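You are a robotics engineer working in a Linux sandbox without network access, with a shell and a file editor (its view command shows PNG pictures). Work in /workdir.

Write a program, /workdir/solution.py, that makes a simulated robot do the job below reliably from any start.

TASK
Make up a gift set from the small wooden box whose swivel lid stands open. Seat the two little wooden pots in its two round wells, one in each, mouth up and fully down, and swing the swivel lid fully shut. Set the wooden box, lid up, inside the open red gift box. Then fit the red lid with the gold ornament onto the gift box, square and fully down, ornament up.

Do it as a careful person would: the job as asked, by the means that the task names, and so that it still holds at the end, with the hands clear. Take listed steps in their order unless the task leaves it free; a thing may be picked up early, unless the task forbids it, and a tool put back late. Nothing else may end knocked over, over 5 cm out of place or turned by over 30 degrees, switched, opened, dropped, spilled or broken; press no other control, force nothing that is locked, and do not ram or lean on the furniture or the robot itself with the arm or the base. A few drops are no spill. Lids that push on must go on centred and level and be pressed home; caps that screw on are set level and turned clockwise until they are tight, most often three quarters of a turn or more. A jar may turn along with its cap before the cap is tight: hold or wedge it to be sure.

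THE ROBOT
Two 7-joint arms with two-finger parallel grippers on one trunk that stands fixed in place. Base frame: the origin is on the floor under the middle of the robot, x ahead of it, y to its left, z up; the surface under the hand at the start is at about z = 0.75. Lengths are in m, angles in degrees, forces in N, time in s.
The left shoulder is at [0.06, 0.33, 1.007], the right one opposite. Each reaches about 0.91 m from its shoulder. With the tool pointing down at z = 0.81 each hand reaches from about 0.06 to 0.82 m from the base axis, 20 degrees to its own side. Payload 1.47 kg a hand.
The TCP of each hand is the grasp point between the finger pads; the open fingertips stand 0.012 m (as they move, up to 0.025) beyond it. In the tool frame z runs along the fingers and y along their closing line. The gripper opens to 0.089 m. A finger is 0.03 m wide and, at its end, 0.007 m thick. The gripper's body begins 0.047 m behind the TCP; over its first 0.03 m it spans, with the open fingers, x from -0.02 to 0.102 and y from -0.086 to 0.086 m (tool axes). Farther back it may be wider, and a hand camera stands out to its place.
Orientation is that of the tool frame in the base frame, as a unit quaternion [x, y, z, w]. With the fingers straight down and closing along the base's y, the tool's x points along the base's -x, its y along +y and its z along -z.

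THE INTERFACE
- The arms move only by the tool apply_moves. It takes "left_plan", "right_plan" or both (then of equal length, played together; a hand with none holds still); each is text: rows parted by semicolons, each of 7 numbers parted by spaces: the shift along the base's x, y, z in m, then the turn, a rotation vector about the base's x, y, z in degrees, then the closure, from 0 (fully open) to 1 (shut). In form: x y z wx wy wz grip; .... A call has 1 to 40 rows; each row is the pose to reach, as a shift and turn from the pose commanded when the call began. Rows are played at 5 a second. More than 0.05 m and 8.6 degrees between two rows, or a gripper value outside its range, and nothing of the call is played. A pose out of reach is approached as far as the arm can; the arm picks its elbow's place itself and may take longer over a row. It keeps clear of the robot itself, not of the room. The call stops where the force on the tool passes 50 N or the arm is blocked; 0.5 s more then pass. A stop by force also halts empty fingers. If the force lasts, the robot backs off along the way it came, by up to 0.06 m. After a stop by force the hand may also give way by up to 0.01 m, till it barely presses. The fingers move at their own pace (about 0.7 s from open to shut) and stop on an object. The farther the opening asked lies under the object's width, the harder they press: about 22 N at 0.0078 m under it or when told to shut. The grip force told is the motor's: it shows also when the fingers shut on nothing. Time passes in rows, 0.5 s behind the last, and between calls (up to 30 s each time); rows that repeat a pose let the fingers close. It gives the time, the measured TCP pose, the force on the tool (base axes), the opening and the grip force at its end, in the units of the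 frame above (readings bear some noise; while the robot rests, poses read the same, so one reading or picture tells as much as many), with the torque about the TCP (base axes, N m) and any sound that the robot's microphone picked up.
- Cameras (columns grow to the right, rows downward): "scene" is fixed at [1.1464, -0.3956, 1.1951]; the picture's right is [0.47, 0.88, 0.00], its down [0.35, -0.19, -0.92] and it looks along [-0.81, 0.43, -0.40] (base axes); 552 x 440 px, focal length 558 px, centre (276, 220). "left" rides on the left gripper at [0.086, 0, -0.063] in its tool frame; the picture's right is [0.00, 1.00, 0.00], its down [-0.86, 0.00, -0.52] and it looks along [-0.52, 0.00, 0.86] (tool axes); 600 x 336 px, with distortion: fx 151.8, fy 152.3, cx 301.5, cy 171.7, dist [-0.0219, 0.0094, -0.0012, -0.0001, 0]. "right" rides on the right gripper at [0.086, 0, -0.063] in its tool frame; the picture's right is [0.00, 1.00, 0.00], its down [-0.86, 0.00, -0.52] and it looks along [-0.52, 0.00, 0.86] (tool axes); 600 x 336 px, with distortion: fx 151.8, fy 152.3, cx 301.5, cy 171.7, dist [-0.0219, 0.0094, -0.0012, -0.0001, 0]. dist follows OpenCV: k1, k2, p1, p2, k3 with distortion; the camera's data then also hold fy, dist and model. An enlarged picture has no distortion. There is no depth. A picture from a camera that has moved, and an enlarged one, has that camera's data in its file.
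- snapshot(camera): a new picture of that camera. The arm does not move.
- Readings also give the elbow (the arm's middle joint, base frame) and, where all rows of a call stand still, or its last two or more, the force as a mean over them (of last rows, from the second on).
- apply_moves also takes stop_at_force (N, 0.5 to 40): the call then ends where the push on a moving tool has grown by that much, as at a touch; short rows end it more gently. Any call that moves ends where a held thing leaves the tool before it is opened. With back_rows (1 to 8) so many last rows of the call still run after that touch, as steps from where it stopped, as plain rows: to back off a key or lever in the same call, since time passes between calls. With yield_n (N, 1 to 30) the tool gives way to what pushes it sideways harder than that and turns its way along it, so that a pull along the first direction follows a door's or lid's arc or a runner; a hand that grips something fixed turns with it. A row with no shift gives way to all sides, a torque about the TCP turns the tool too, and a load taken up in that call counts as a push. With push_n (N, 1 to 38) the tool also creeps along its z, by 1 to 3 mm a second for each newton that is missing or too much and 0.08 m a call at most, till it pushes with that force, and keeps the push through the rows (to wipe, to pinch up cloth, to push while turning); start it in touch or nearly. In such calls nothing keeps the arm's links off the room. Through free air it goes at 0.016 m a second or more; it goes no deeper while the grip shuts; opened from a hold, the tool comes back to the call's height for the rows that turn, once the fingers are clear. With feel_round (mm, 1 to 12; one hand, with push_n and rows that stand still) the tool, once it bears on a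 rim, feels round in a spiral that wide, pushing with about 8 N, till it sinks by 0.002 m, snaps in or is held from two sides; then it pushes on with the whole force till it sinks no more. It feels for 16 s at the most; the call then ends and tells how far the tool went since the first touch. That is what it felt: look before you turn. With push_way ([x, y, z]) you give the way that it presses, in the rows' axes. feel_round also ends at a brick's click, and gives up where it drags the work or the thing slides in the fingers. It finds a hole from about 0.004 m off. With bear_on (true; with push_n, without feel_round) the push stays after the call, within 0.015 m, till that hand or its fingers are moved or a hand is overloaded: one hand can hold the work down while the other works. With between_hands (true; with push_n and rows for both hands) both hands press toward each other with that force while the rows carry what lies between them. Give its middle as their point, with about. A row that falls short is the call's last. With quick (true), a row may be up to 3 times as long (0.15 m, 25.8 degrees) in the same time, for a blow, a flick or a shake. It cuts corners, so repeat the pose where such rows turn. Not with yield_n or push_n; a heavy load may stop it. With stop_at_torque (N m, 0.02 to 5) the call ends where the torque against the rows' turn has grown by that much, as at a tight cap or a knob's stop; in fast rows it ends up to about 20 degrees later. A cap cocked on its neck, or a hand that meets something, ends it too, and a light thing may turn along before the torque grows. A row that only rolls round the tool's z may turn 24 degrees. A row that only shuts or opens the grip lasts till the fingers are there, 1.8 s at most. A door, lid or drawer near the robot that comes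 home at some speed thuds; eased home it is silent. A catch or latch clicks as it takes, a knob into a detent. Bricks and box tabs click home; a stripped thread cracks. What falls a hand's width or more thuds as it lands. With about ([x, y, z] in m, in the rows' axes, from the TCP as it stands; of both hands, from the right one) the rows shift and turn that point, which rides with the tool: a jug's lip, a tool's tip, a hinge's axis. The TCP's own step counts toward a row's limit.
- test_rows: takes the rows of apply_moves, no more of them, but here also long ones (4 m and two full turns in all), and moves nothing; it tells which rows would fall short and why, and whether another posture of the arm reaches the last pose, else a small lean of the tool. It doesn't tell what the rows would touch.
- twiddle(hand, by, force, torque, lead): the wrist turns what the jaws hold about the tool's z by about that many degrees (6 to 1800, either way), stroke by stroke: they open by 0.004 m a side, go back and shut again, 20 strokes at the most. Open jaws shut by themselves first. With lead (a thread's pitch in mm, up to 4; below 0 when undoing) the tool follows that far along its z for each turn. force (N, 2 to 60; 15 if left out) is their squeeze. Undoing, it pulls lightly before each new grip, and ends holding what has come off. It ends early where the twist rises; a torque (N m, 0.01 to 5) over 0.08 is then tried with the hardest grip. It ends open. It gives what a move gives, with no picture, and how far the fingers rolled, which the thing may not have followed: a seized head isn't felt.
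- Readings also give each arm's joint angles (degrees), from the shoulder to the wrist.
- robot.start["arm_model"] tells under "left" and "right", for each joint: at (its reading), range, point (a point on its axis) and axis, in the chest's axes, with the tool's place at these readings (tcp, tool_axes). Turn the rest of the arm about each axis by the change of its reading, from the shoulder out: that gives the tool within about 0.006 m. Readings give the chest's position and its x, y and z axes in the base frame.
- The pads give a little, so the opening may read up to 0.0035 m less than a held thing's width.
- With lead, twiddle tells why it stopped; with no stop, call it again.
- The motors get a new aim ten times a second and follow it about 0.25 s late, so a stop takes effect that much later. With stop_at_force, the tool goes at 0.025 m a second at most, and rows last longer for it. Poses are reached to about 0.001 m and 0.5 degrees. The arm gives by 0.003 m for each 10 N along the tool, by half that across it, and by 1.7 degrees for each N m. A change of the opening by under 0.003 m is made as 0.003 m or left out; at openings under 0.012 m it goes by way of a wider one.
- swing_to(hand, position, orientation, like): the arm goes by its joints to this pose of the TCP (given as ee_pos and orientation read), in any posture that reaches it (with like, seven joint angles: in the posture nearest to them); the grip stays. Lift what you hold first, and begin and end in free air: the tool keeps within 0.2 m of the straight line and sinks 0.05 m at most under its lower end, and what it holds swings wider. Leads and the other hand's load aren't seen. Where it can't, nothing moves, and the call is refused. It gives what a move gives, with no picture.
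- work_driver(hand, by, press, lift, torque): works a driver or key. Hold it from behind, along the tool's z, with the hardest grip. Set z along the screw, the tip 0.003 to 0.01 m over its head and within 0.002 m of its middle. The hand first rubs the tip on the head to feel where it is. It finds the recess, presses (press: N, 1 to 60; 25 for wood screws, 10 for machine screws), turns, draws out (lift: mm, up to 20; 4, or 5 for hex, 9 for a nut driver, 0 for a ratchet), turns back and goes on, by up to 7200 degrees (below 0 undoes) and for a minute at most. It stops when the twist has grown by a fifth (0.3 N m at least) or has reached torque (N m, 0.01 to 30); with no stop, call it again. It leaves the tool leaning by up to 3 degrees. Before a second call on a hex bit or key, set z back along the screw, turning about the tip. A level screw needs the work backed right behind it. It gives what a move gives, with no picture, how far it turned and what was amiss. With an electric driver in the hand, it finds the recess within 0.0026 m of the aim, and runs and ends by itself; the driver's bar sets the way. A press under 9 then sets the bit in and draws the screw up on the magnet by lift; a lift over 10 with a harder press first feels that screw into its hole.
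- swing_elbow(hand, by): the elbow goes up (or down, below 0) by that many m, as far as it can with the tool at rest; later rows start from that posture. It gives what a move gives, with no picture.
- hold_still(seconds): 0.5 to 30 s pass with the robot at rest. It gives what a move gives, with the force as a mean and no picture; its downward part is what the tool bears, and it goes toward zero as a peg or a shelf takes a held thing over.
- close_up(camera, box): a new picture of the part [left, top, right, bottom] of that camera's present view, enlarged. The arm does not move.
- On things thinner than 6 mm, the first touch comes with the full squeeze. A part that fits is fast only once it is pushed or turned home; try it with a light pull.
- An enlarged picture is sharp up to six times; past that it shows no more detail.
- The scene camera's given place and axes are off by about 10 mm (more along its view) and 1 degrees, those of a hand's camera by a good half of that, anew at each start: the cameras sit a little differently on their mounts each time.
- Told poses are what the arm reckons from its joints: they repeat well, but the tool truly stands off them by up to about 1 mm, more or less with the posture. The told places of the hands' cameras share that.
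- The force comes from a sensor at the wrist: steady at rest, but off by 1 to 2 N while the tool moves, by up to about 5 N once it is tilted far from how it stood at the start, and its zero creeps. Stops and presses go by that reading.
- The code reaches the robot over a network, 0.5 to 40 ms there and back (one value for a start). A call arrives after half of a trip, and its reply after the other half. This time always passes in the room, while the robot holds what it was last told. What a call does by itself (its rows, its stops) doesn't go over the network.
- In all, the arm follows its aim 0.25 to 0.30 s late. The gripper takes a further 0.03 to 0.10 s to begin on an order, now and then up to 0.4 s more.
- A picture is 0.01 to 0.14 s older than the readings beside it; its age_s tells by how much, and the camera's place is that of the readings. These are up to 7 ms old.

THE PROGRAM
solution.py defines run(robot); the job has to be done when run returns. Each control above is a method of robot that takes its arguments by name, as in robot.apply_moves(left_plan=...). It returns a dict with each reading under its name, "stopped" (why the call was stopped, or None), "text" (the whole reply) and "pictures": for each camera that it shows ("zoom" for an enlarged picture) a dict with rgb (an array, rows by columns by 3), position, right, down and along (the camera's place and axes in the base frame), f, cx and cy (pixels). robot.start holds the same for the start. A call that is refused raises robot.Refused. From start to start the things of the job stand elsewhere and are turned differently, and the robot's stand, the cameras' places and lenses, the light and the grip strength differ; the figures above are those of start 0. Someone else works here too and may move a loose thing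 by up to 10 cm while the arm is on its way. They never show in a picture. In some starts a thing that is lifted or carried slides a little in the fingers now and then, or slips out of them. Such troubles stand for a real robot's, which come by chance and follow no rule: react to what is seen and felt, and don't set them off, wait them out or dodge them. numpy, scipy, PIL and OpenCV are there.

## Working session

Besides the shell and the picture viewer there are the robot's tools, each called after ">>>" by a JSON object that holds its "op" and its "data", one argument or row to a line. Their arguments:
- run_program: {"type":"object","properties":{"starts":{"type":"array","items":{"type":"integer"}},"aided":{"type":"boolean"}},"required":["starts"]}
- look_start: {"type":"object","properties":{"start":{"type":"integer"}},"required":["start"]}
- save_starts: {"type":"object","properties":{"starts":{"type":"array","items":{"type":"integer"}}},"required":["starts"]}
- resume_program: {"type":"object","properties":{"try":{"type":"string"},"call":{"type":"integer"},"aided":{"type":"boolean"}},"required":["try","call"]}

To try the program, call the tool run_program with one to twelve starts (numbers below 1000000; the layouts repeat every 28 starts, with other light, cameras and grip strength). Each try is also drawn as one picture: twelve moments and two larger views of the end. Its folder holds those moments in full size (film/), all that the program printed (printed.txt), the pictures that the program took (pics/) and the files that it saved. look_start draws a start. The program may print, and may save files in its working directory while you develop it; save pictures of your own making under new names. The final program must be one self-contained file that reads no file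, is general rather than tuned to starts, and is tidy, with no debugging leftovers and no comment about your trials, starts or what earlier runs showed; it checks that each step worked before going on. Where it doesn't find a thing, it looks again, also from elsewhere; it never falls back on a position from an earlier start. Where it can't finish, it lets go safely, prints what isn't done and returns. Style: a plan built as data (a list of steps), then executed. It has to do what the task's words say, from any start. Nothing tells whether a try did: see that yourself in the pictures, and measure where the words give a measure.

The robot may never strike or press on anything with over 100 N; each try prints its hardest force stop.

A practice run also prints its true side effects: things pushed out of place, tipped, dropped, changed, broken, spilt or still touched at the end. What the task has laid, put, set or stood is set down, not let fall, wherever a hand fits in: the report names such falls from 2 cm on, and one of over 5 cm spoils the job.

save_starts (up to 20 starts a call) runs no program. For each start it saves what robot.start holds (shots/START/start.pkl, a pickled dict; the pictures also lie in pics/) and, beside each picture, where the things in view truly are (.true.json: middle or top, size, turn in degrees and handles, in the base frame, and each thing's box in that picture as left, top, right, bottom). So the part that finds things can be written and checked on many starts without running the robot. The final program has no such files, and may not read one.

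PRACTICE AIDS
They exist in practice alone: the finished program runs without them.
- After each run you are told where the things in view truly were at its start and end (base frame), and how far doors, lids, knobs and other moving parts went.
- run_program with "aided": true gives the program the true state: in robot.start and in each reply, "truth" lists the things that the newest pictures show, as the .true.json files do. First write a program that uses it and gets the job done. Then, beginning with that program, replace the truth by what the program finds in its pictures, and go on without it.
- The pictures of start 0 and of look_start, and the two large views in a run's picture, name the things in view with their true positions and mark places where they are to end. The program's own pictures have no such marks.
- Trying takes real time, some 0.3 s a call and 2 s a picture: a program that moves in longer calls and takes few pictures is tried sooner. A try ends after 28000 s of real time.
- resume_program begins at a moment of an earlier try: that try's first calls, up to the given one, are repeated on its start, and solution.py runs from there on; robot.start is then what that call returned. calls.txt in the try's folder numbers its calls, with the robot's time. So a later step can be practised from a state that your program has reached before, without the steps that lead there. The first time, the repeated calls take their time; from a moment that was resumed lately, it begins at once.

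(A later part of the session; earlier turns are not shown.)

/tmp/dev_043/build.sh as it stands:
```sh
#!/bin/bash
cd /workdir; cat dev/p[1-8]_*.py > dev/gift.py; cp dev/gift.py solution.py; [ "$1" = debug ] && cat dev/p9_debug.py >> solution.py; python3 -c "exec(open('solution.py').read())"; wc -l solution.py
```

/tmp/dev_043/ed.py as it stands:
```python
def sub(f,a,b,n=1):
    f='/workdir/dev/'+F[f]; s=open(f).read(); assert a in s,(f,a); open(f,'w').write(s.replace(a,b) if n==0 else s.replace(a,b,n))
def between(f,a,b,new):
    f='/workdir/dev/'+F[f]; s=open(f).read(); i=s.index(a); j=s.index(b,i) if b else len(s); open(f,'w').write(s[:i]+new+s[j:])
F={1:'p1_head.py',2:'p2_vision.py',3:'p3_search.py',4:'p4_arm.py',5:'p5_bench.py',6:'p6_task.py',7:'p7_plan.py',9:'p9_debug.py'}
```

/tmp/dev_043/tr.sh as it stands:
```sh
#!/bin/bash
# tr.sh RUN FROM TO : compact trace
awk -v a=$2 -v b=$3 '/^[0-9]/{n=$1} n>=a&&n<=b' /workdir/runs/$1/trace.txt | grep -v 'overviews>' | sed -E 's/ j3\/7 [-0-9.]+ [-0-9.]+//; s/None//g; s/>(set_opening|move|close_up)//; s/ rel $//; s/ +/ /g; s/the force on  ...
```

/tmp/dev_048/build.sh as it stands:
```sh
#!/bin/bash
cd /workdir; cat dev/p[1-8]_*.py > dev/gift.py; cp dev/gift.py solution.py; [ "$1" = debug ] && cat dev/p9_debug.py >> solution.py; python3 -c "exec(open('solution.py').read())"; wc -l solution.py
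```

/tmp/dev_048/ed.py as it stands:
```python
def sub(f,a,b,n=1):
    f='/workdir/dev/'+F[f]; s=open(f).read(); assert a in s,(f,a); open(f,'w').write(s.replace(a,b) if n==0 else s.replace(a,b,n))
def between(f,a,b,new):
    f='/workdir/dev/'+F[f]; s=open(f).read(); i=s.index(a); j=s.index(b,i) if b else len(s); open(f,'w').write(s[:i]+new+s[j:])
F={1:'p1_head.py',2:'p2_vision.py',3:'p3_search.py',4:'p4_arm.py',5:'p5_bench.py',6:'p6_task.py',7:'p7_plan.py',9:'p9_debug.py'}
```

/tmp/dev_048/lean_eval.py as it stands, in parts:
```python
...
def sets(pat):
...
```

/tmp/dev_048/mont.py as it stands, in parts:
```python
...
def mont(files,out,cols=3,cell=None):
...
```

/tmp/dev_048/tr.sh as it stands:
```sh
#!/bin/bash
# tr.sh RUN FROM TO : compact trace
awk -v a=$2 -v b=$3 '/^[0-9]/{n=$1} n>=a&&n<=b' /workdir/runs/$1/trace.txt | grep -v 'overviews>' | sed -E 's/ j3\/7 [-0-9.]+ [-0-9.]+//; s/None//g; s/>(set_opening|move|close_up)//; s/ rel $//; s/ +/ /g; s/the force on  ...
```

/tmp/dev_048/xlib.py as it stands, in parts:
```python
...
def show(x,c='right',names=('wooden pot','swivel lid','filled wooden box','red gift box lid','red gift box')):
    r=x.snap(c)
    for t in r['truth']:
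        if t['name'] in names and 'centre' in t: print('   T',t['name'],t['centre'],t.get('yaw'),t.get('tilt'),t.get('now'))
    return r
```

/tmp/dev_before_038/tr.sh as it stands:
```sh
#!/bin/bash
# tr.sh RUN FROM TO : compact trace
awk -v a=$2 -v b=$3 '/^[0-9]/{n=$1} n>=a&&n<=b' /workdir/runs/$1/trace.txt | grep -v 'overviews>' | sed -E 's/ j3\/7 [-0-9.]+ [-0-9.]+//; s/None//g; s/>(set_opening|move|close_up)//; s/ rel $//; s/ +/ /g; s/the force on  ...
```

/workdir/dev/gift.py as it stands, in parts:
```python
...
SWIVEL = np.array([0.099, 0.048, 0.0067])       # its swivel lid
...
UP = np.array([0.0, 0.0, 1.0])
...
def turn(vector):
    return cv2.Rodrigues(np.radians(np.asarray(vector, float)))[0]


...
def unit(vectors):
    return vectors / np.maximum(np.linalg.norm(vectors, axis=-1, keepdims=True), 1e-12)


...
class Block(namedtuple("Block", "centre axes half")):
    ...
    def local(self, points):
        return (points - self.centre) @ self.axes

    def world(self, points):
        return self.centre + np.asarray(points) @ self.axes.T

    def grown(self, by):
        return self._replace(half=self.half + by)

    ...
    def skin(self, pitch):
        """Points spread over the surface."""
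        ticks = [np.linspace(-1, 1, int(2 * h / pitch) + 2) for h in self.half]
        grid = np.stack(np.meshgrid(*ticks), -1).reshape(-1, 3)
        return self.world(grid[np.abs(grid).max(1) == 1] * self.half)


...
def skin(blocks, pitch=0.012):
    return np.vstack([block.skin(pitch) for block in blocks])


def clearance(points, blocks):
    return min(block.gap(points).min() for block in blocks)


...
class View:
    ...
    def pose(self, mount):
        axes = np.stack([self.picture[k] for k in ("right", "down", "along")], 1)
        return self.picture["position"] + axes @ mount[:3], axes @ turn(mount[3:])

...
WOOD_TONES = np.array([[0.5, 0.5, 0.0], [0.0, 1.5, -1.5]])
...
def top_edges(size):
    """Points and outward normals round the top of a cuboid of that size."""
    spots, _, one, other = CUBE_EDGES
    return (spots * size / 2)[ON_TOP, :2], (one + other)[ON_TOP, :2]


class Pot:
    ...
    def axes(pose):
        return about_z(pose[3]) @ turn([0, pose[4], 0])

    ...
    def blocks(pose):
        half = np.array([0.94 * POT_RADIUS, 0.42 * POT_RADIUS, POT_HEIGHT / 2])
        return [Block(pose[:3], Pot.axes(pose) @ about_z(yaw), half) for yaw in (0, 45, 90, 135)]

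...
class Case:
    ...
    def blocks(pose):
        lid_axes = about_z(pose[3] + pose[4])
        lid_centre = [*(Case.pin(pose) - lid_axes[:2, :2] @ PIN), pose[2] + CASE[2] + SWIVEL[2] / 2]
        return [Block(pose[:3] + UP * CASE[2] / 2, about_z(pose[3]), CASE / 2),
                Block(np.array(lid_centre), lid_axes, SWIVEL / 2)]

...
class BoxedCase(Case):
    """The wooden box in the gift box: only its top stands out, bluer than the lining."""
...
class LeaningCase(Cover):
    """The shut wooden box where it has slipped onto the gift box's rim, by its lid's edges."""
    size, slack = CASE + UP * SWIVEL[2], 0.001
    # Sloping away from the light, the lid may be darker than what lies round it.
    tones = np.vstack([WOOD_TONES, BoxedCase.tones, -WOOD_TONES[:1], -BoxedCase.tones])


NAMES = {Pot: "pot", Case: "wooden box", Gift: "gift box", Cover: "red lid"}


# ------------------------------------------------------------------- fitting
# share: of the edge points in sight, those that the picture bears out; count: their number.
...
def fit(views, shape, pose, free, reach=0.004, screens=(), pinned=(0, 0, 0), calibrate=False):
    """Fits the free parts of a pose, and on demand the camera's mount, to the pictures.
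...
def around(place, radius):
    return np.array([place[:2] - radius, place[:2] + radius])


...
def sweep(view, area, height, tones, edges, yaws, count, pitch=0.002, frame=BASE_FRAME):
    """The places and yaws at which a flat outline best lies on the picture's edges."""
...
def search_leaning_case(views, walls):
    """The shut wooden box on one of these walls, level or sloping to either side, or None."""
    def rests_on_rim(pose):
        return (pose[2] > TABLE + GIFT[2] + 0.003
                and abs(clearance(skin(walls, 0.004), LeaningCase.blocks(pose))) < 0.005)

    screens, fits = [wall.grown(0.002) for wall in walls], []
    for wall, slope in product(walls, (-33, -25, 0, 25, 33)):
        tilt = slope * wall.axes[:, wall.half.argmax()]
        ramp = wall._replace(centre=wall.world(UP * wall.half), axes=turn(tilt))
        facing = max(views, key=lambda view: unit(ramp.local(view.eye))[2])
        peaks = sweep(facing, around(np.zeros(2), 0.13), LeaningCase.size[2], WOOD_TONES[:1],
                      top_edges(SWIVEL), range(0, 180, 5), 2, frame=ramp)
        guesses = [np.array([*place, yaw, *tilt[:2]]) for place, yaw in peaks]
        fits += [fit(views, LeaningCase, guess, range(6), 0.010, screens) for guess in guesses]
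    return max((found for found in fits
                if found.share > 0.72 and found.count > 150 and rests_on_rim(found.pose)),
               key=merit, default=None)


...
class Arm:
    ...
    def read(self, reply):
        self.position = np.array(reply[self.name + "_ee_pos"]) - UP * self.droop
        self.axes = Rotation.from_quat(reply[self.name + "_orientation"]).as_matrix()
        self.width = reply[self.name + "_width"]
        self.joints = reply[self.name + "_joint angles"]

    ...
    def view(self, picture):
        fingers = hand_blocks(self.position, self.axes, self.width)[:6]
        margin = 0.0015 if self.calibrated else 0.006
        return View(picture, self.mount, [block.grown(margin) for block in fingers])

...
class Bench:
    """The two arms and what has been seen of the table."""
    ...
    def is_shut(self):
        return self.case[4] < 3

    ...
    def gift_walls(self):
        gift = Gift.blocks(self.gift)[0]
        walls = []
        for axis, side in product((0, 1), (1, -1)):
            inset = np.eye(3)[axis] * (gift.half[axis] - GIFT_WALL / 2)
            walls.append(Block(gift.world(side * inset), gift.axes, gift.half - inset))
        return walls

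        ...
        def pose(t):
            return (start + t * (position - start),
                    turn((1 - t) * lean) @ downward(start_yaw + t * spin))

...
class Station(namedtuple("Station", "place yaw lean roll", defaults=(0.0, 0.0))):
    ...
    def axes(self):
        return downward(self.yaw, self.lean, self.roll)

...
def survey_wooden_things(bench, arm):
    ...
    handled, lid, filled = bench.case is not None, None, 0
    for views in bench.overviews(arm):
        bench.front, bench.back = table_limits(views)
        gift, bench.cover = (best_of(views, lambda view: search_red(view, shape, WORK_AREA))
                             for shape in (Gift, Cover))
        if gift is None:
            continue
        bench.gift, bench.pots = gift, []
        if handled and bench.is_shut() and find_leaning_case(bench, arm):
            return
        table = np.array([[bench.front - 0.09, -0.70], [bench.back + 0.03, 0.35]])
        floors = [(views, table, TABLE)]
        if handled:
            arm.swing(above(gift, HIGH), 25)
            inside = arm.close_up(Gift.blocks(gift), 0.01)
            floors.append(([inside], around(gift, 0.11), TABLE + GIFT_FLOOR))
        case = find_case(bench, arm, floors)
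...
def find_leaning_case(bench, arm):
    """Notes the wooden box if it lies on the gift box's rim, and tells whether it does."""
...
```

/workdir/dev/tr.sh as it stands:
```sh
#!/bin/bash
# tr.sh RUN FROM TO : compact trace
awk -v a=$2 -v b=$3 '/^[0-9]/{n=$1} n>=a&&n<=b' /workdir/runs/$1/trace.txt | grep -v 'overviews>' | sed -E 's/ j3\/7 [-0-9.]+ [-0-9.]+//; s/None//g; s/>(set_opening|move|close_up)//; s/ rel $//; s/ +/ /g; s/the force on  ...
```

>>> {"op": "run_program", "data": {
  "starts": [10,12,17],
  "aided": true
}}

```text
start 10: the program ran to its end; ended at 665 s after 397 calls; force stops 0; side effects: ready box tipped; filled wooden box was let fall 3 cm into its place; picture: runs/050_start10/film.png
truly, at the start (base frame, m): wooden pot middle [0.539, -0.359, 0.758], turned 81.0 degrees; pin end well top [0.651, -0.219, 0.752], turned 35.0 degrees; wooden pot middle [0.514, -0.101, 0.758], turned 150.0 degrees; free end well top [0.689, -0.193, 0.752], turned 35.0 degrees; swivel lid middle [0.596, -0.246, 0.78], turned to 120.0 degrees (shut 0.0, open 135.0); filled wooden box middle [0.67, -0.206, 0.763], turned 35.0 degrees; red gift box top [0.62, 0.03, 0.753], turned 90.0 degrees; red gift box lid middle [0.509, 0.329, 0.777], turned 159.0 degrees; red gift box middle [0.62, 0.03, 0.77], turned 90.0 degrees; wrapped parcel middle [0.813, 0.142, 0.801], turned 89.0 degrees; wrapped parcel middle [0.81, 0.035, 0.801], turned 91.0 degrees; wrapped parcel middle [0.811, 0.14, 0.767], turned 89.0 degrees; wrapped parcel middle [0.81, 0.033, 0.767], turned 90.0 degrees; wrapped parcel middle [0.806, -0.081, 0.834], turned 92.0 degrees
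truly, at the end (base frame, m): pin end well top [0.629, -0.075, 0.77], turned 90.0 degrees; free end well top [0.629, -0.043, 0.803], turned 90.0 degrees; swivel lid middle [0.629, -0.078, 0.806], turned to 0.9 degrees (shut 0.0, open 135.0); filled wooden box middle [0.629, -0.066, 0.794], turned 90.0 degrees; red gift box top [0.62, 0.03, 0.753], turned 90.0 degrees; red gift box lid middle [0.509, 0.329, 0.777], turned 159.0 degrees; red gift box middle [0.62, 0.03, 0.77], turned 90.0 degrees; wrapped parcel middle [0.806, -0.081, 0.834], turned 92.0 degrees; wrapped parcel middle [0.806, -0.08, 0.801], turned 92.0 degrees; wrapped parcel middle [0.81, 0.035, 0.801], turned 91.0 degrees; wrapped parcel middle [0.804, -0.079, 0.767], turned 93.0 degrees; wrapped parcel middle [0.81, 0.033, 0.767], turned 90.0 degrees; wrapped parcel middle [0.81, -0.184, 0.834], turned 92.0 degrees; wrapped parcel middle [0.866, -0.077, 0.834], turned 91.0 degrees; wrapped parcel middle [0.864, 0.03, 0.801], turned 91.0 degrees; wrapped parcel middle [0.809, -0.183, 0.801], turned 91.0 degrees
truly, parts that move: swivel lid turns from 0 (shut) to 135 (open) degrees: 120 at the start, -0 to 121 on the way, 0.9 at the end; swivel lid turns from 0 (shut) to 135 (open) degrees: 120 at the start, 120 to 120 on the way, 120 at the end; swivel lid turns from 0 (shut) to 135 (open) degrees: 0 at the start, 0 to 0 on the way, 0 at the end; swivel lid turns from 0 (shut) to 135 (open) degrees: 120.1 at the start, 120.1 to 120.1 on the way, 120.1 at the end; swivel lid turns from 0 (shut) to 135 (open) degrees: -0 at the start, -0 to -0 on the way, -0 at the end; swivel lid turns from 0 (shut) to 135 (open) degrees: 0.5 at the start, 0.5 to 0.5 on the way, 0.5 at the end; swivel lid turns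 from 0 (shut) to 135 (open) degrees: 0.4 at the start, 0.4 to 0.4 on the way, 0.4 at the end; swivel lid turns from 0 (shut) to 135 (open) degrees: 0.9 at the start, 0.9 to 0.9 on the way, 0.9 at the end
seat a pot in the well by the pin: the fingers did not close on the pot
set the wooden box in the gift box: the right hand cannot get at the wooden box on the rim
set the wooden box in the gift box: the wooden box is not where it was
set the wooden box in the gift box: the wooden box is not where it was
swing the swivel lid shut: the wooden box is not where it was
swing the swivel lid shut: the wooden box is not where it was
set the wooden box in the gift box: the wooden box is not where it was
cpu 150

start 12: the program ran to its end; ended at 498 s after 342 calls; force stops 0; side effects: none; picture: runs/050_start12/film.png
truly, at the start (base frame, m): wooden pot middle [0.411, -0.333, 0.758], turned 20.0 degrees; pin end well top [0.558, -0.244, 0.752], turned 98.0 degrees; wooden pot middle [0.448, -0.28, 0.758], turned -6.0 degrees; free end well top [0.552, -0.199, 0.752], turned 98.0 degrees; swivel lid middle [0.557, -0.306, 0.78], turned to 120.0 degrees (shut 0.0, open 135.0); filled wooden box middle [0.555, -0.222, 0.763], turned 98.0 degrees; red gift box top [0.57, 0.08, 0.753], turned 90.0 degrees; red gift box lid middle [0.525, 0.334, 0.777], turned -13.0 degrees; red gift box middle [0.57, 0.08, 0.77], turned 90.0 degrees; wrapped parcel middle [0.76, 0.085, 0.801], turned 91.0 degrees; wrapped parcel middle [0.756, -0.031, 0.834], turned 92.0 degrees; wrapped parcel middle [0.763, 0.192, 0.801], turned 89.0 degrees; wrapped parcel middle [0.76, 0.083, 0.767], turned 90.0 degrees; wrapped parcel middle [0.755, -0.03, 0.801], turned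 92.0 degrees; wrapped parcel middle [0.761, 0.19, 0.767], turned 89.0 degrees; wrapped parcel middle [0.766, -0.237, 0.868], turned 93.0 degrees
truly, at the end (base frame, m): wooden pot middle [0.57, 0.061, 0.765], turned 4.0 degrees; pin end well top [0.569, 0.059, 0.756], turned 89.0 degrees; wooden pot middle [0.569, 0.107, 0.765], turned 31.0 degrees; free end well top [0.569, 0.104, 0.756], turned 89.0 degrees; swivel lid middle [0.569, 0.081, 0.784], turned to 0.0 degrees (shut 0.0, open 135.0); filled wooden box middle [0.569, 0.081, 0.767], turned 89.0 degrees; red gift box top [0.57, 0.081, 0.753], turned 90.0 degrees; red gift box lid middle [0.525, 0.334, 0.777], turned -13.0 degrees; red gift box middle [0.57, 0.081, 0.77], turned 90.0 degrees; wrapped parcel middle [0.756, -0.031, 0.834], turned 92.0 degrees; wrapped parcel middle [0.755, -0.03, 0.801], turned 92.0 degrees; wrapped parcel middle [0.76, 0.085, 0.801], turned 91.0 degrees; wrapped parcel middle [0.754, -0.029, 0.767], turned 93.0 degrees; wrapped parcel middle [0.76, 0.083, 0.767], turned 90.0 degrees; wrapped parcel middle [0.759, -0.134, 0.834], turned 92.0 degrees; wrapped parcel middle [0.816, -0.027, 0.834], turned 91.0 degrees
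truly, parts that move: swivel lid turns from 0 (shut) to 135 (open) degrees: 120 at the start, -0 to 120 on the way, 0 at the end; swivel lid turns from 0 (shut) to 135 (open) degrees: 120 at the start, 120 to 120 on the way, 120 at the end; swivel lid turns from 0 (shut) to 135 (open) degrees: 0 at the start, 0 to 0 on the way, 0 at the end; swivel lid turns from 0 (shut) to 135 (open) degrees: -0 at the start, -0 to -0 on the way, -0 at the end; swivel lid turns from 0 (shut) to 135 (open) degrees: 0.1 at the start, 0.1 to 0.1 on the way, 0.1 at the end; swivel lid turns from 0 (shut) to 135 (open) degrees: 1.2 at the start, 1.2 to 1.2 on the way, 1.2 at the end; swivel lid turns from 0 (shut) to 135 (open) degrees: 0.7 at the start, 0.7 to 0.7 on the way, 0.7 at the end; swivel lid turns from 0 (shut) to 135 (open) degrees: 0 at the start, 0 to 0 on the way, 0 at the end
cpu 65

start 17: the program ran to its end; ended at 912 s after 514 calls; force stops 0; side effects: none; picture: runs/050_start17/film.png
truly, at the start (base frame, m): wooden pot middle [0.439, -0.024, 0.758], turned 77.0 degrees; pin end well top [0.528, -0.387, 0.752], turned 8.0 degrees; wooden pot middle [0.448, -0.132, 0.758], turned -94.0 degrees; free end well top [0.573, -0.381, 0.752], turned 8.0 degrees; swivel lid middle [0.466, -0.386, 0.78], turned to 120.0 degrees (shut 0.0, open 135.0); filled wooden box middle [0.55, -0.384, 0.763], turned 8.0 degrees; red gift box top [0.57, 0.03, 0.753], turned 90.0 degrees; red gift box lid middle [0.558, 0.379, 0.777], turned 36.0 degrees; red gift box middle [0.57, 0.03, 0.77], turned 90.0 degrees; wrapped parcel middle [0.766, -0.287, 0.868], turned 93.0 degrees; wrapped parcel middle [0.756, -0.081, 0.834], turned 92.0 degrees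; wrapped parcel middle [0.765, -0.288, 0.834], turned 93.0 degrees; wrapped parcel middle [0.76, 0.035, 0.801], turned 91.0 degrees; wrapped parcel middle [0.756, -0.08, 0.801], turned 92.0 degrees; wrapped parcel middle [0.763, -0.288, 0.801], turned 92.0 degrees; wrapped parcel middle [0.76, -0.184, 0.834], turned 92.0 degrees
truly, at the end (base frame, m): wooden pot middle [0.57, 0.011, 0.765], turned 135.0 degrees; pin end well top [0.571, 0.009, 0.756], turned 90.0 degrees; wooden pot middle [0.57, 0.057, 0.765], turned -50.0 degrees; free end well top [0.57, 0.054, 0.756], turned 90.0 degrees; swivel lid middle [0.571, 0.031, 0.784], turned to 0.1 degrees (shut 0.0, open 135.0); filled wooden box middle [0.571, 0.031, 0.767], turned 90.0 degrees; red gift box top [0.57, 0.031, 0.753], turned 90.0 degrees; red gift box lid middle [0.558, 0.379, 0.777], turned 36.0 degrees; red gift box middle [0.57, 0.031, 0.77], turned 90.0 degrees; wrapped parcel middle [0.756, -0.081, 0.834], turned 92.0 degrees; wrapped parcel middle [0.756, -0.08, 0.801], turned 92.0 degrees; wrapped parcel middle [0.76, 0.035, 0.801], turned 91.0 degrees; wrapped parcel middle [0.754, -0.079, 0.767], turned 93.0 degrees; wrapped parcel middle [0.76, 0.033, 0.767], turned 90.0 degrees; wrapped parcel middle [0.76, -0.184, 0.834], turned 92.0 degrees; wrapped parcel middle [0.816, -0.077, 0.834], turned 91.0 degrees
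truly, parts that move: swivel lid turns from 0 (shut) to 135 (open) degrees: 120 at the start, -0 to 120.1 on the way, 0.1 at the end; swivel lid turns from 0 (shut) to 135 (open) degrees: 120 at the start, 120 to 120 on the way, 120 at the end; swivel lid turns from 0 (shut) to 135 (open) degrees: 0 at the start, 0 to 0 on the way, 0 at the end; swivel lid turns from 0 (shut) to 135 (open) degrees: -0 at the start, -0 to 0.1 on the way, 0.1 at the end; swivel lid turns from 0 (shut) to 135 (open) degrees: 0.1 at the start, 0.1 to 0.1 on the way, 0.1 at the end; swivel lid turns from 0 (shut) to 135 (open) degrees: 0.2 at the start, 0.2 to 0.2 on the way, 0.2 at the end; swivel lid turns from 0 (shut) to 135 (open) degrees: 0.7 at the start, 0.7 to 0.7 on the way, 0.7 at the end; swivel lid turns from 0 (shut) to 135 (open) degrees: 0.8 at the start, 0.8 to 0.8 on the way, 0.8 at the end
seat a pot in the other well: the fingers did not close on the pot
set the wooden box in the gift box: the gift box, the wooden box or a pot is nowhere to be seen
set the wooden box in the gift box: the wooden box is not where it was
swing the swivel lid shut: the wooden box is not where it was
swing the swivel lid shut: the wooden box is not where it was
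cpu 260
```

```bash
cd /workdir && for s in 10 12 17; do echo == $s; cat runs/050_start$s/drops.txt; done; cat dev/lean_eval.py
```

```text
== 10
132 drop off -38 along -12 twist -0 -> box [0.608, -0.008, 0.786] yaw 90.0 tilt 24 axis [0.0, 0.41, 0.91] lid -0.0
196       ok box [0.621, 0.031, 0.767] yaw 90.0 tilt 0 axis [0.0, 0.0, 1.0] lid 0.1
205 setup the wooden box slipped out of the fingers
241       ok box [0.621, 0.031, 0.767] yaw 90.0 tilt 0 axis [0.0, 0.0, 1.0] lid 0.1
251 drop off 22 along 5 twist -2 -> box [0.625, -0.078, 0.789] yaw 88.0 tilt 33 axis [0.0, -0.55, 0.83] lid 0.4
287       ok box [0.62, 0.029, 0.767] yaw 90.0 tilt 0 axis [0.0, 0.0, 1.0] lid 0.1
297 drop off 2 along 8 twist 1 -> box [0.629, -0.066, 0.794] yaw 90.0 tilt 45 axis [0.0, -0.71, 0.71] lid 0.9
394       FAILED box [0.629, -0.066, 0.794] yaw 90.0 tilt 45 axis [0.0, -0.71, 0.71] lid 0.9
== 12
83 drop off -40 along 15 twist 3 -> box [0.582, 0.047, 0.785] yaw 96.0 tilt 23 axis [-0.04, 0.39, 0.92] lid 0.1
117       ok box [0.568, 0.083, 0.767] yaw 90.0 tilt 0 axis [0.0, 0.0, 1.0] lid 0.0
127 drop off 41 along 2 twist 1 -> box [0.573, -0.046, 0.783] yaw 90.0 tilt 26 axis [0.0, -0.44, 0.9] lid 1.2
162       ok box [0.57, 0.082, 0.767] yaw 90.0 tilt 0 axis [0.0, 0.0, 1.0] lid 0.0
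172 drop off 18 along -11 twist -0 -> box [0.557, -0.026, 0.789] yaw 90.0 tilt 35 axis [0.0, -0.57, 0.82] lid 0.7
207       ok box [0.57, 0.08, 0.767] yaw 90.0 tilt 0 axis [0.0, 0.0, 1.0] lid 0.2
217 drop off 7 along -4 twist -3 -> box [0.564, -0.019, 0.792] yaw 90.0 tilt 40 axis [0.0, -0.64, 0.77] lid 0.0
252       ok box [0.569, 0.079, 0.767] yaw 90.0 tilt 0 axis [0.0, 0.0, 1.0] lid 0.0
262 drop off -16 along -3 twist -4 -> box [0.568, 0.029, 0.79] yaw 90.0 tilt 29 axis [0.0, 0.49, 0.87] lid 0.1
296       ok box [0.57, 0.082, 0.767] yaw 90.0 tilt 0 axis [0.0, 0.0, 1.0] lid 0.1
306 drop off -21 along -14 twist 2 -> box [0.554, 0.027, 0.79] yaw 91.0 tilt 30 axis [0.0, 0.51, 0.86] lid 0.1
340       ok box [0.569, 0.081, 0.767] yaw 89.0 tilt 0 axis [0.0, 0.0, 1.0] lid 0.0
== 17
116 drop off -35 along -7 twist 3 -> box [0.558, -0.009, 0.786] yaw 91.0 tilt 24 axis [-0.01, 0.41, 0.91] lid 0.2
150       ok box [0.57, 0.031, 0.767] yaw 91.0 tilt 0 axis [0.0, 0.0, 1.0] lid 0.1
160 drop off 35 along -14 twist -0 -> box [0.555, -0.091, 0.784] yaw 90.0 tilt 27 axis [0.0, -0.46, 0.89] lid 0.7
195       ok box [0.569, 0.031, 0.767] yaw 90.0 tilt 0 axis [0.0, 0.0, 1.0] lid 0.0
205 drop off 32 along 3 twist -1 -> box [0.573, -0.088, 0.785] yaw 88.0 tilt 29 axis [0.0, -0.48, 0.88] lid 0.8
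240       ok box [0.569, 0.031, 0.767] yaw 90.0 tilt 0 axis [0.0, 0.0, 1.0] lid 0.2
250 drop off 7 along -12 twist 1 -> box [0.559, -0.067, 0.794] yaw 90.0 tilt 44 axis [0.0, -0.7, 0.72] lid 0.9
424       ok box [0.57, 0.031, 0.767] yaw 90.0 tilt 0 axis [0.0, 0.0, 1.0] lid 0.2
434 drop off -4 along -7 twist 0 -> box [0.563, -0.035, 0.796] yaw 90.0 tilt 40 axis [0.0, 0.64, 0.77] lid -0.0
468       ok box [0.57, 0.031, 0.767] yaw 90.0 tilt 0 axis [0.0, 0.0, 1.0] lid 0.0
478 drop off -32 along -7 twist -2 -> box [0.563, -0.016, 0.788] yaw 89.0 tilt 27 axis [0.0, 0.45, 0.89] lid 0.1
512       ok box [0.571, 0.031, 0.767] yaw 90.0 tilt 0 axis [0.0, 0.0, 1.0] lid 0.1
import sys,time,glob,os; sys.path.insert(0,'/workdir/dev')
from L import *
def sets(pat):
    out=[]
    for d in sorted(glob.glob('/workdir/runs/'+pat)):
        run=os.path.basename(d); L=load(run); es=[e for e in L.values() if 'find_leaning_case' in e['st']]
        seen=set(); i=0; groups=[]
        for e in es:
            if groups and e['n']-groups[-1][-1]['n']<=3: groups[-1].append(e)
            else: groups.append([e])
        for g in groups:
            b=[t for e in g for t in truth(e,'filled wooden box')]; l=[t for e in g for t in truth(e,'swivel lid')]
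            if not l or not b: out.append((run,g,None)); continue
            k=(tuple(l[0]['centre']),g[0]['hand'])
            if k in seen: continue
            seen.add(k); n=unit(np.array(l[0]['axis'])); tv=np.degrees(np.arccos(n[2]))*unit(np.cross(UP,n))
            h=np.array(l[0]['handles'][0])-l[0]['centre']; h=turn(-tv)@h
            out.append((run,g,np.array([*(l[0]['centre']+n*.0034),np.degrees(np.arctan2(h[1],h[0])),*tv[:2]])))
    return out
if __name__=='__main__':
    ims=[]
    for run,g,t in sets(sys.argv[1]):
        V=[view(e) for e in g]; t0=time.time(); f=search_leaning_case(V,Bench.gift_walls(type('B',(),dict(gift=g[0]['gift'])))); dt=time.time()-t0
        ft=fit(V,LeaningCase,t,range(6),.004) if t is not None else None
        ok=f and t is not None and np.linalg.norm(f.pose[:3]-t[:3])<.003
        print(run[9:],g[0]['n'],g[0]['hand'],'T',None if t is None else np.round(t[[2,4,5]],3),'from truth',ft and '%.2f %d'%(ft.share,ft.count),'|','ok ' if ok else 'BAD',f and ('%.2f %d'%(f.share,f.count),np.round((f.pose-t)[:3]*1e3,1).tolist() if t is not None else f.pose,np.round(wrap((f.pose-t)[3:],180),1).tolist() if t is not None else ''),'%.1fs'%dt)
        if not ok and t is not None and t[2]>.79 and len(ims)<15: ims+=[show(e,LeaningCase,t,420) if len(sys.argv)>2 else draw(e,[],420) for e in g]
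    if ims: mont(ims,len(g))
```

```bash
cd /workdir && python3 dev/lean_eval.py '050_*'; dev/tr.sh 050_start10 297 345 | grep -v ' fit' | cut -c1-150;
```

```text
10 144 right T [  0.804 -24.254   0.   ] from truth 0.85 344 | ok  ('0.83 335', [-0.3, -1.5, -1.6], [-1.5, 0.1, 7.1]) 3.4s
10 215 right T [0.787 0.    0.   ] from truth 1.00 389 | BAD None 3.5s
10 263 right T [ 0.805 33.53   0.   ] from truth 0.89 409 | ok  ('0.90 417', [0.4, -1.2, 1.0], [0.5, 1.0, -1.2]) 3.6s
10 309 right T [ 0.808 45.     0.   ] from truth 0.80 378 | BAD None 3.5s
12 95 right T [  0.804 -22.96   -2.355] from truth 0.97 394 | ok  ('0.97 394', [0.2, -0.6, -0.2], [0.9, -0.0, -0.6]) 3.6s
12 139 right T [ 0.801 26.053  0.   ] from truth 0.91 396 | ok  ('0.91 396', [0.6, 0.6, -0.3], [0.2, -0.5, -0.1]) 3.9s
12 184 right T [ 0.805 34.804  0.   ] from truth 0.95 420 | ok  ('0.91 405', [-0.1, 0.6, 0.5], [-0.6, -0.5, -0.1]) 3.7s
12 229 right T [ 0.808 39.732  0.   ] from truth 0.87 402 | ok  ('0.83 383', [-0.2, 1.1, 0.5], [-0.1, -0.2, -0.2]) 3.6s
12 274 right T [  0.807 -29.389   0.   ] from truth 0.94 391 | ok  ('0.94 391', [-0.2, -0.1, 0.4], [-0.1, 0.3, -0.2]) 3.6s
12 318 right T [  0.808 -30.669   0.   ] from truth 0.89 372 | ok  ('0.89 372', [-0.7, 0.2, -0.7], [-0.7, 0.6, 0.6]) 3.5s
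17 128 right T [  0.804 -24.253  -0.592] from truth 0.89 360 | ok  ('0.90 362', [-0.6, 0.9, -0.7], [0.5, -1.4, -0.6]) 3.4s
17 172 right T [ 0.802 27.332  0.   ] from truth 0.90 395 | ok  ('0.91 401', [-0.8, 1.4, -0.2], [0.3, -0.5, -1.8]) 3.4s
17 217 right T [ 0.803 28.61   0.   ] from truth 0.85 377 | ok  ('0.86 378', [-1.4, 1.0, 0.7], [-0.5, 1.0, -1.3]) 3.5s
17 262 right T [ 0.808 44.193  0.   ] from truth 0.77 367 | BAD None 3.5s
17 385 right T [ 0.806 36.069  0.   ] from truth 0.93 427 | BAD None 3.6s
17 446 right T [  0.812 -39.732   0.   ] from truth 0.91 373 | ok  ('0.91 374', [-0.8, 1.3, -0.2], [0.1, -0.4, -1.3]) 3.5s
17 490 right T [  0.806 -26.822   0.   ] from truth 0.91 369 | ok  ('0.91 369', [-0.5, 1.3, -0.6], [0.7, -1.0, -1.1]) 3.4s
297 475.1 [0.6278, -0.0524, 0.8465] yaw -88.5 w 0.054
298 476.4 _state>swing>rise [0.6274, -0.0527, 0.9197] yaw -88.5 w 0.054
299 478.9 _state>swing [0.6194, -0.0197, 0.9605] yaw 4.1 w 0.0543
300 snapshot _state
 T wooden pot (0.63, -0.083, 0.774) 171.0 45 
 T wooden pot (0.63, -0.051, 0.807) -169.0 45 
 T swivel lid (0.629, -0.078, 0.806) 0.9
 T filled wooden box (0.629, -0.066, 0.794) 90.0 45 
308 490.0 survey_wooden_things>find_leaning_case>swing [0.6203, -0.1565, 0.9199] yaw -7.8 w 0.0889
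309 close_up survey_wooden_things>find_leaning_case
310 492.0 survey_wooden_things>find_leaning_case>swing [0.6193, -0.0097, 0.9198] yaw 4.7 w 0.0889
311 close_up survey_wooden_things>find_leaning_case
312 494.2 survey_wooden_things>find_leaning_case>swing [0.5994, -0.1595, 0.9198] yaw -82.1 w 0.0889
313 close_up survey_wooden_things>find_leaning_case
314 496.2 survey_wooden_things>find_leaning_case>swing [0.5792, 0.031, 0.9198] yaw -125.1 w 0.0889
315 close_up survey_wooden_things>find_leaning_case
316 503.4 survey_wooden_things>swing [0.619, 0.0307, 0.9198] yaw 7.9 w 0.0889
317 close_up survey_wooden_things
318 515.7 survey_wooden_things>inspect_case>study_case>approach>travel [0.4515, 0.1627, 0.8454] yaw -90.0 w 0.0619
319 close_up survey_wooden_things>inspect_case>study_case>approach>look_at_case
320 snapshot survey_wooden_things>inspect_case>study_case>approach>look_at_case>snapshot
329 531.9 survey_wooden_things>find_leaning_case>swing [0.6203, -0.1607, 0.9203] yaw -8.3 w 0.0889
330 close_up survey_wooden_things>find_leaning_case
331 533.1 survey_wooden_things>find_leaning_case>swing [0.62, -0.0104, 0.9198] yaw 4.7 w 0.0889
332 close_up survey_wooden_things>find_leaning_case
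333 536.1 survey_wooden_things>find_leaning_case>swing [0.6, -0.1586, 0.9202] yaw -82.3 w 0.0889
334 close_up survey_wooden_things>find_leaning_case
335 538.0 survey_wooden_things>find_leaning_case>swing [0.5798, 0.0309, 0.9199] yaw -125.0 w 0.0889
336 close_up survey_wooden_things>find_leaning_case
337 545.3 survey_wooden_things>swing [0.6203, 0.0314, 0.9196] yaw 7.9 w 0.0889
338 close_up survey_wooden_things
339 557.8 survey_wooden_things>inspect_case>study_case>approach>travel [0.4504, 0.1572, 0.8456] yaw -89.5 w 0.0619
340 close_up survey_wooden_things>inspect_case>study_case>approach>look_at_case
341 snapshot survey_wooden_things>inspect_case>study_case>approach>look_at_case>snapshot
342 561.7 survey_wooden_things>inspect_case>study_case>approach>travel [0.6329, 0.0552, 0.8452] yaw -97.5 w 0.0619
343 close_up survey_wooden_things>inspect_case>study_case>approach>look_at_case
344 snapshot survey_wooden_things>inspect_case>study_case>approach>look_at_case>snapshot
```

```bash
cd /workdir && python3 - <<'E'
import sys; sys.path.insert(0,'dev')
from ed import *
sub(3,'(-33, -25, 0, 25, 33)','(-43, -34, -25, 0, 25, 34, 43)')
sub(6,'if handled and bench.is_shut() and find_leaning_case(bench, arm):','if len(bench.seated) == 2 and find_leaning_case(bench, arm):')
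E
dev/build.sh debug; python3 dev/lean_eval.py '050_*' | cut -c1-150 > /tmp/l1.txt & python3 dev/lean_eval.py '04[4-7]_*' | cut -c1-150 > /tmp/l2.txt; wait; cat /tmp/l1.txt; grep -c ' ok ' /tmp/l2.txt; grep -v ' ok ' /tmp/l2.txt
```

```text
2087 solution.py
10 144 right T [  0.804 -24.254   0.   ] from truth 0.85 344 | ok  ('0.83 335', [-0.3, -1.5, -1.6], [-1.5, 0.1, 7.1]) 5.0s
10 215 right T [0.787 0.    0.   ] from truth 1.00 389 | BAD None 4.9s
10 263 right T [ 0.805 33.53   0.   ] from truth 0.89 409 | ok  ('0.90 418', [0.4, -1.2, 1.0], [0.5, 1.0, -1.2]) 4.8s
10 309 right T [ 0.808 45.     0.   ] from truth 0.80 378 | ok  ('0.80 378', [-0.3, -1.0, 0.3], [-0.3, 0.4, -0.6]) 5.0s
12 95 right T [  0.804 -22.96   -2.355] from truth 0.97 394 | ok  ('0.97 394', [0.2, -0.6, -0.2], [0.9, -0.0, -0.6]) 4.8s
12 139 right T [ 0.801 26.053  0.   ] from truth 0.91 396 | ok  ('0.91 396', [0.6, 0.6, -0.3], [0.2, -0.5, -0.1]) 4.9s
12 184 right T [ 0.805 34.804  0.   ] from truth 0.95 420 | ok  ('0.95 420', [-0.3, -0.2, 0.8], [-0.3, 0.8, -0.1]) 4.9s
12 229 right T [ 0.808 39.732  0.   ] from truth 0.87 402 | ok  ('0.87 402', [-0.2, -0.3, -0.6], [0.5, 1.0, -0.2]) 5.0s
12 274 right T [  0.807 -29.389   0.   ] from truth 0.94 391 | ok  ('0.94 391', [-0.2, -0.1, 0.4], [-0.1, 0.3, -0.2]) 4.8s
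12 318 right T [  0.808 -30.669   0.   ] from truth 0.89 372 | ok  ('0.89 372', [-0.7, 0.2, -0.7], [-0.7, 0.6, 0.6]) 5.0s
17 128 right T [  0.804 -24.253  -0.592] from truth 0.89 360 | ok  ('0.90 362', [-0.6, 0.9, -0.7], [0.5, -1.4, -0.6]) 5.0s
17 172 right T [ 0.802 27.332  0.   ] from truth 0.90 395 | ok  ('0.91 401', [-0.8, 1.4, -0.2], [0.3, -0.5, -1.8]) 5.0s
17 217 right T [ 0.803 28.61   0.   ] from truth 0.85 377 | ok  ('0.85 377', [-1.4, 1.0, 0.7], [-0.5, 1.0, -1.3]) 5.1s
17 262 right T [ 0.808 44.193  0.   ] from truth 0.77 367 | BAD None 5.6s
17 385 right T [ 0.806 36.069  0.   ] from truth 0.93 427 | ok  ('0.93 427', [-1.4, 1.8, -0.3], [-0.0, 0.7, -1.3]) 5.4s
17 446 right T [  0.812 -39.732   0.   ] from truth 0.91 373 | ok  ('0.91 374', [-0.8, 1.3, -0.2], [0.1, -0.4, -1.3]) 5.2s
17 490 right T [  0.806 -26.822   0.   ] from truth 0.91 369 | ok  ('0.91 369', [-0.5, 1.3, -0.6], [0.7, -1.0, -1.1]) 5.3s
0Traceback (most recent call last):
  File "/workdir/dev/lean_eval.py", line 22, in <module>
    for run,g,t in sets(sys.argv[1]):
                   ~~~~^^^^^^^^^^^^^
  File "/workdir/dev/lean_eval.py", line 6, in sets
    run=os.path.basename(d); L=load(run); es=[e for e in L.values() if 'find_leaning_case' in e['st']]
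                                                                                              ~^^^^^^
KeyError: 'st'
```

```bash
cd /workdir && cat > /tmp/v2.py <<'E'
import sys; sys.path.insert(0,'/workdir/dev')
from lean_eval import *
for run,g,t in sets('050_start1[07]'):
    if g[0]['n'] not in (262,309): continue
    V=[view(e) for e in g]; walls=Bench.gift_walls(type('B',(),dict(gift=g[0]['gift']))); sc=[w.grown(.002) for w in walls]
    ft=fit(V,LeaningCase,t,range(6),.004,sc); n=LeaningCase.blocks(t)[0].axes[:,2]
    print(run,ft.pose,ft.share,[(round(unit(v.eye-t[:3])@n,2),round(fit([v],LeaningCase,ft.pose,[3],.0015,sc).share,2)) for v in V], clearance(skin(walls, 0.004), LeaningCase.blocks(ft.pose)))
    if g[0]['n']==262:
        mont([show(e,LeaningCase,ft.pose,480) for e in g],2)
        for wall,slope in product(walls,(-43,43)):
            tilt = slope * wall.axes[:, wall.half.argmax()]
            if tilt[0]<30: continue
            ramp = wall._replace(centre=wall.world(UP * wall.half), axes=turn(tilt))
            facing = max(V, key=lambda view: unit(ramp.local(view.eye))[2])
            for place,yaw in sweep(facing, around(np.zeros(2), 0.13), LeaningCase.size[2], WOOD_TONES[:1], top_edges(SWIVEL), range(0, 180, 5), 4, frame=ramp):
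                f=fit(V, LeaningCase, np.array([*place,yaw,*tilt[:2]]), range(6), 0.010, sc); print(V.index(facing),place,yaw,f.pose,f.share)
E
python3 /tmp/v2.py
```

```text
050_start10 [ 0.6287 -0.0814  0.8087 91.2842 45.3763 -0.5728] 0.7957894736842105 [(np.float64(0.81), np.float64(0.78)), (np.float64(0.38), np.float64(0.99)), (np.float64(0.67), np.float64(0.73)), (np.float64(-0.01), np.float64(0.7))] 0.00143183865927535
050_start17 [ 0.5575 -0.0797  0.8086 91.252  44.843   0.6536] 0.7677824267782427 [(np.float64(0.86), np.float64(0.82)), (np.float64(0.4), np.float64(0.85)), (np.float64(0.69), np.float64(0.99)), (np.float64(-0.02), np.float64(0.68))] 0.0013221764633277594
2 [0.6017 0.0183 0.7456] 165.0 [  0.6031   0.0196   0.7415 170.8082  39.4191 -13.063 ] 0.1746031746031746
0 [ 0.6527 -0.0939  0.7918] 120.0 [  0.6635  -0.0975   0.7826 111.9994  45.0362 -13.9047] 0.31767337807606266
0 [ 0.6627 -0.1056  0.7808] 120.0 [  0.6697  -0.1115   0.7748 107.5892  39.2385 -18.2122] 0.3502202643171806
0 [ 0.6727 -0.1202  0.7672] 115.0 [  0.6777  -0.1258   0.7645 106.3947  40.0475 -20.4302] 0.36283185840707965
0 [ 0.5428 -0.0458  0.8372] 155.0 [  0.5393  -0.0454   0.8418 160.459   43.2257   0.0111] 0.3471264367816092
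```

View /workdir/dev/m.png

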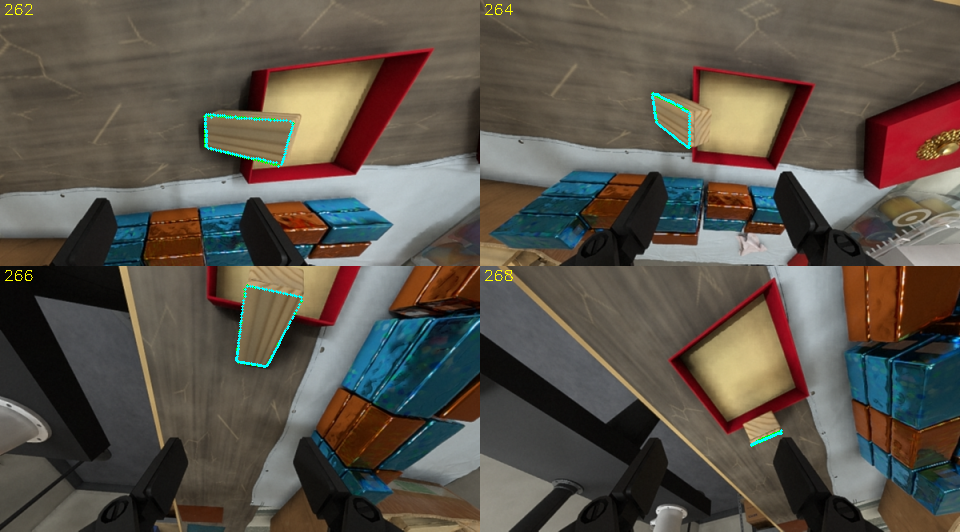

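```bash
cd /workdir && python3 - <<'E'
import sys; sys.path.insert(0,'dev')
from ed import *
between(3,'        facing = max(views, key=lambda view: unit(ramp.local(view.eye))[2])','    return max((found for found in fits','''        for view in sorted(views, key=lambda view: unit(ramp.local(view.eye))[2])[-2:]:
            peaks = sweep(view, around(np.zeros(2), 0.13), LeaningCase.size[2], WOOD_TONES[:1],
                          top_edges(SWIVEL), range(0, 180, 5), 2, frame=ramp)
            fits += [fit(views, LeaningCase, np.array([*place, yaw, *tilt[:2]]), range(6), 0.010,
                         screens) for place, yaw in peaks]
''')
sub(2,'''-WOOD_TONES[:1], -BoxedCase.tones])
''','''-WOOD_TONES[:1], -BoxedCase.tones])

    @classmethod
    def outline(cls, pose, eye):
        edge, normal = super().outline(pose, eye), cls.blocks(pose)[0].axes[:, 2]
        return edge._replace(weight=edge.weight * (unit(eye - pose[:3]) @ normal > 0.25))
''')
s=open('dev/lean_eval.py').read().replace("in e['st']]","in e.get('st',())]"); open('dev/lean_eval.py','w').write(s)
E
dev/build.sh debug; python3 dev/lean_eval.py '050_*' | cut -c1-150 > /tmp/l1.txt & python3 dev/lean_eval.py '04[5-7]_*' | cut -c1-150 > /tmp/l2.txt; wait; cat /tmp/l1.txt; grep -c ' ok ' /tmp/l2.txt; grep -v ' ok ' /tmp/l2.txt
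```

```text
2092 solution.py
10 144 right T [  0.804 -24.254   0.   ] from truth 0.85 344 | ok  ('0.83 338', [-0.2, -1.6, -1.6], [-1.5, 0.1, 7.1]) 12.1s
10 215 right T [0.787 0.    0.   ] from truth 1.00 389 | BAD None 12.5s
10 263 right T [ 0.805 33.53   0.   ] from truth 0.89 321 | ok  ('0.89 321', [0.3, -1.1, 1.3], [0.6, 1.2, -1.3]) 11.8s
10 309 right T [ 0.808 45.     0.   ] from truth 0.84 302 | ok  ('0.84 302', [-0.1, -0.9, -0.1], [-0.2, 0.4, -0.9]) 12.3s
12 95 right T [  0.804 -22.96   -2.355] from truth 0.97 394 | ok  ('0.97 394', [0.2, -0.6, -0.2], [0.9, -0.0, -0.6]) 11.8s
12 139 right T [ 0.801 26.053  0.   ] from truth 0.91 396 | ok  ('0.91 396', [0.6, 0.6, -0.3], [0.2, -0.5, -0.1]) 12.1s
12 184 right T [ 0.805 34.804  0.   ] from truth 0.98 352 | ok  ('0.98 352', [-0.4, -0.2, 0.9], [-0.3, 0.9, 0.1]) 11.9s
12 229 right T [ 0.808 39.732  0.   ] from truth 0.89 321 | ok  ('0.89 321', [-0.3, -0.3, -0.4], [0.5, 1.2, -0.4]) 11.9s
12 274 right T [  0.807 -29.389   0.   ] from truth 0.94 391 | ok  ('0.94 391', [-0.2, -0.1, 0.4], [-0.1, 0.3, -0.2]) 12.4s
12 318 right T [  0.808 -30.669   0.   ] from truth 0.89 372 | ok  ('0.89 372', [-0.7, 0.2, -0.7], [-0.7, 0.6, 0.6]) 11.7s
17 128 right T [  0.804 -24.253  -0.592] from truth 0.89 360 | ok  ('0.90 362', [-0.6, 0.9, -0.7], [0.5, -1.4, -0.6]) 12.3s
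17 172 right T [ 0.802 27.332  0.   ] from truth 0.93 334 | ok  ('0.93 335', [-1.0, 0.8, 0.4], [0.8, 0.9, -1.3]) 11.9s
17 217 right T [ 0.803 28.61   0.   ] from truth 0.92 330 | BAD ('0.92 331', [-2.1, 0.9, 2.0], [-0.0, 1.7, -0.9]) 12.3s
17 262 right T [ 0.808 44.193  0.   ] from truth 0.87 314 | ok  ('0.89 321', [-1.6, 1.8, 0.1], [-0.4, 0.9, 0.0]) 12.1s
17 385 right T [ 0.806 36.069  0.   ] from truth 0.98 353 | ok  ('0.99 355', [-1.4, 1.8, -0.4], [0.1, 0.8, -1.2]) 13.0s
17 446 right T [  0.812 -39.732   0.   ] from truth 0.96 280 | ok  ('0.96 280', [-0.7, 1.2, -0.4], [0.1, -0.8, -1.4]) 11.4s
17 490 right T [  0.806 -26.822   0.   ] from truth 0.91 369 | ok  ('0.93 376', [-0.5, 1.3, -0.7], [0.7, -1.1, -1.0]) 11.7s
0Traceback (most recent call last):
  File "/workdir/dev/lean_eval.py", line 22, in <module>
    for run,g,t in sets(sys.argv[1]):
                   ~~~~^^^^^^^^^^^^^
  File "/workdir/dev/lean_eval.py", line 6, in sets
    run=os.path.basename(d); L=load(run); es=[e for e in L.values() if 'find_leaning_case' in e.get('st',())]
                               ~~~~^^^^^
  File "/workdir/dev/L.py", line 5, in load
    return {e['n']:e for e in pickle.load(open(f'/workdir/runs/{run}/log.pkl','rb'))}
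                                          ~~~~^^^^^^^^^^^^^^^^^^^^^^^^^^^^^^^^^^^^^
FileNotFoundError: [Errno 2] No such file or directory: '/workdir/runs/046_start94/log.pkl'
```

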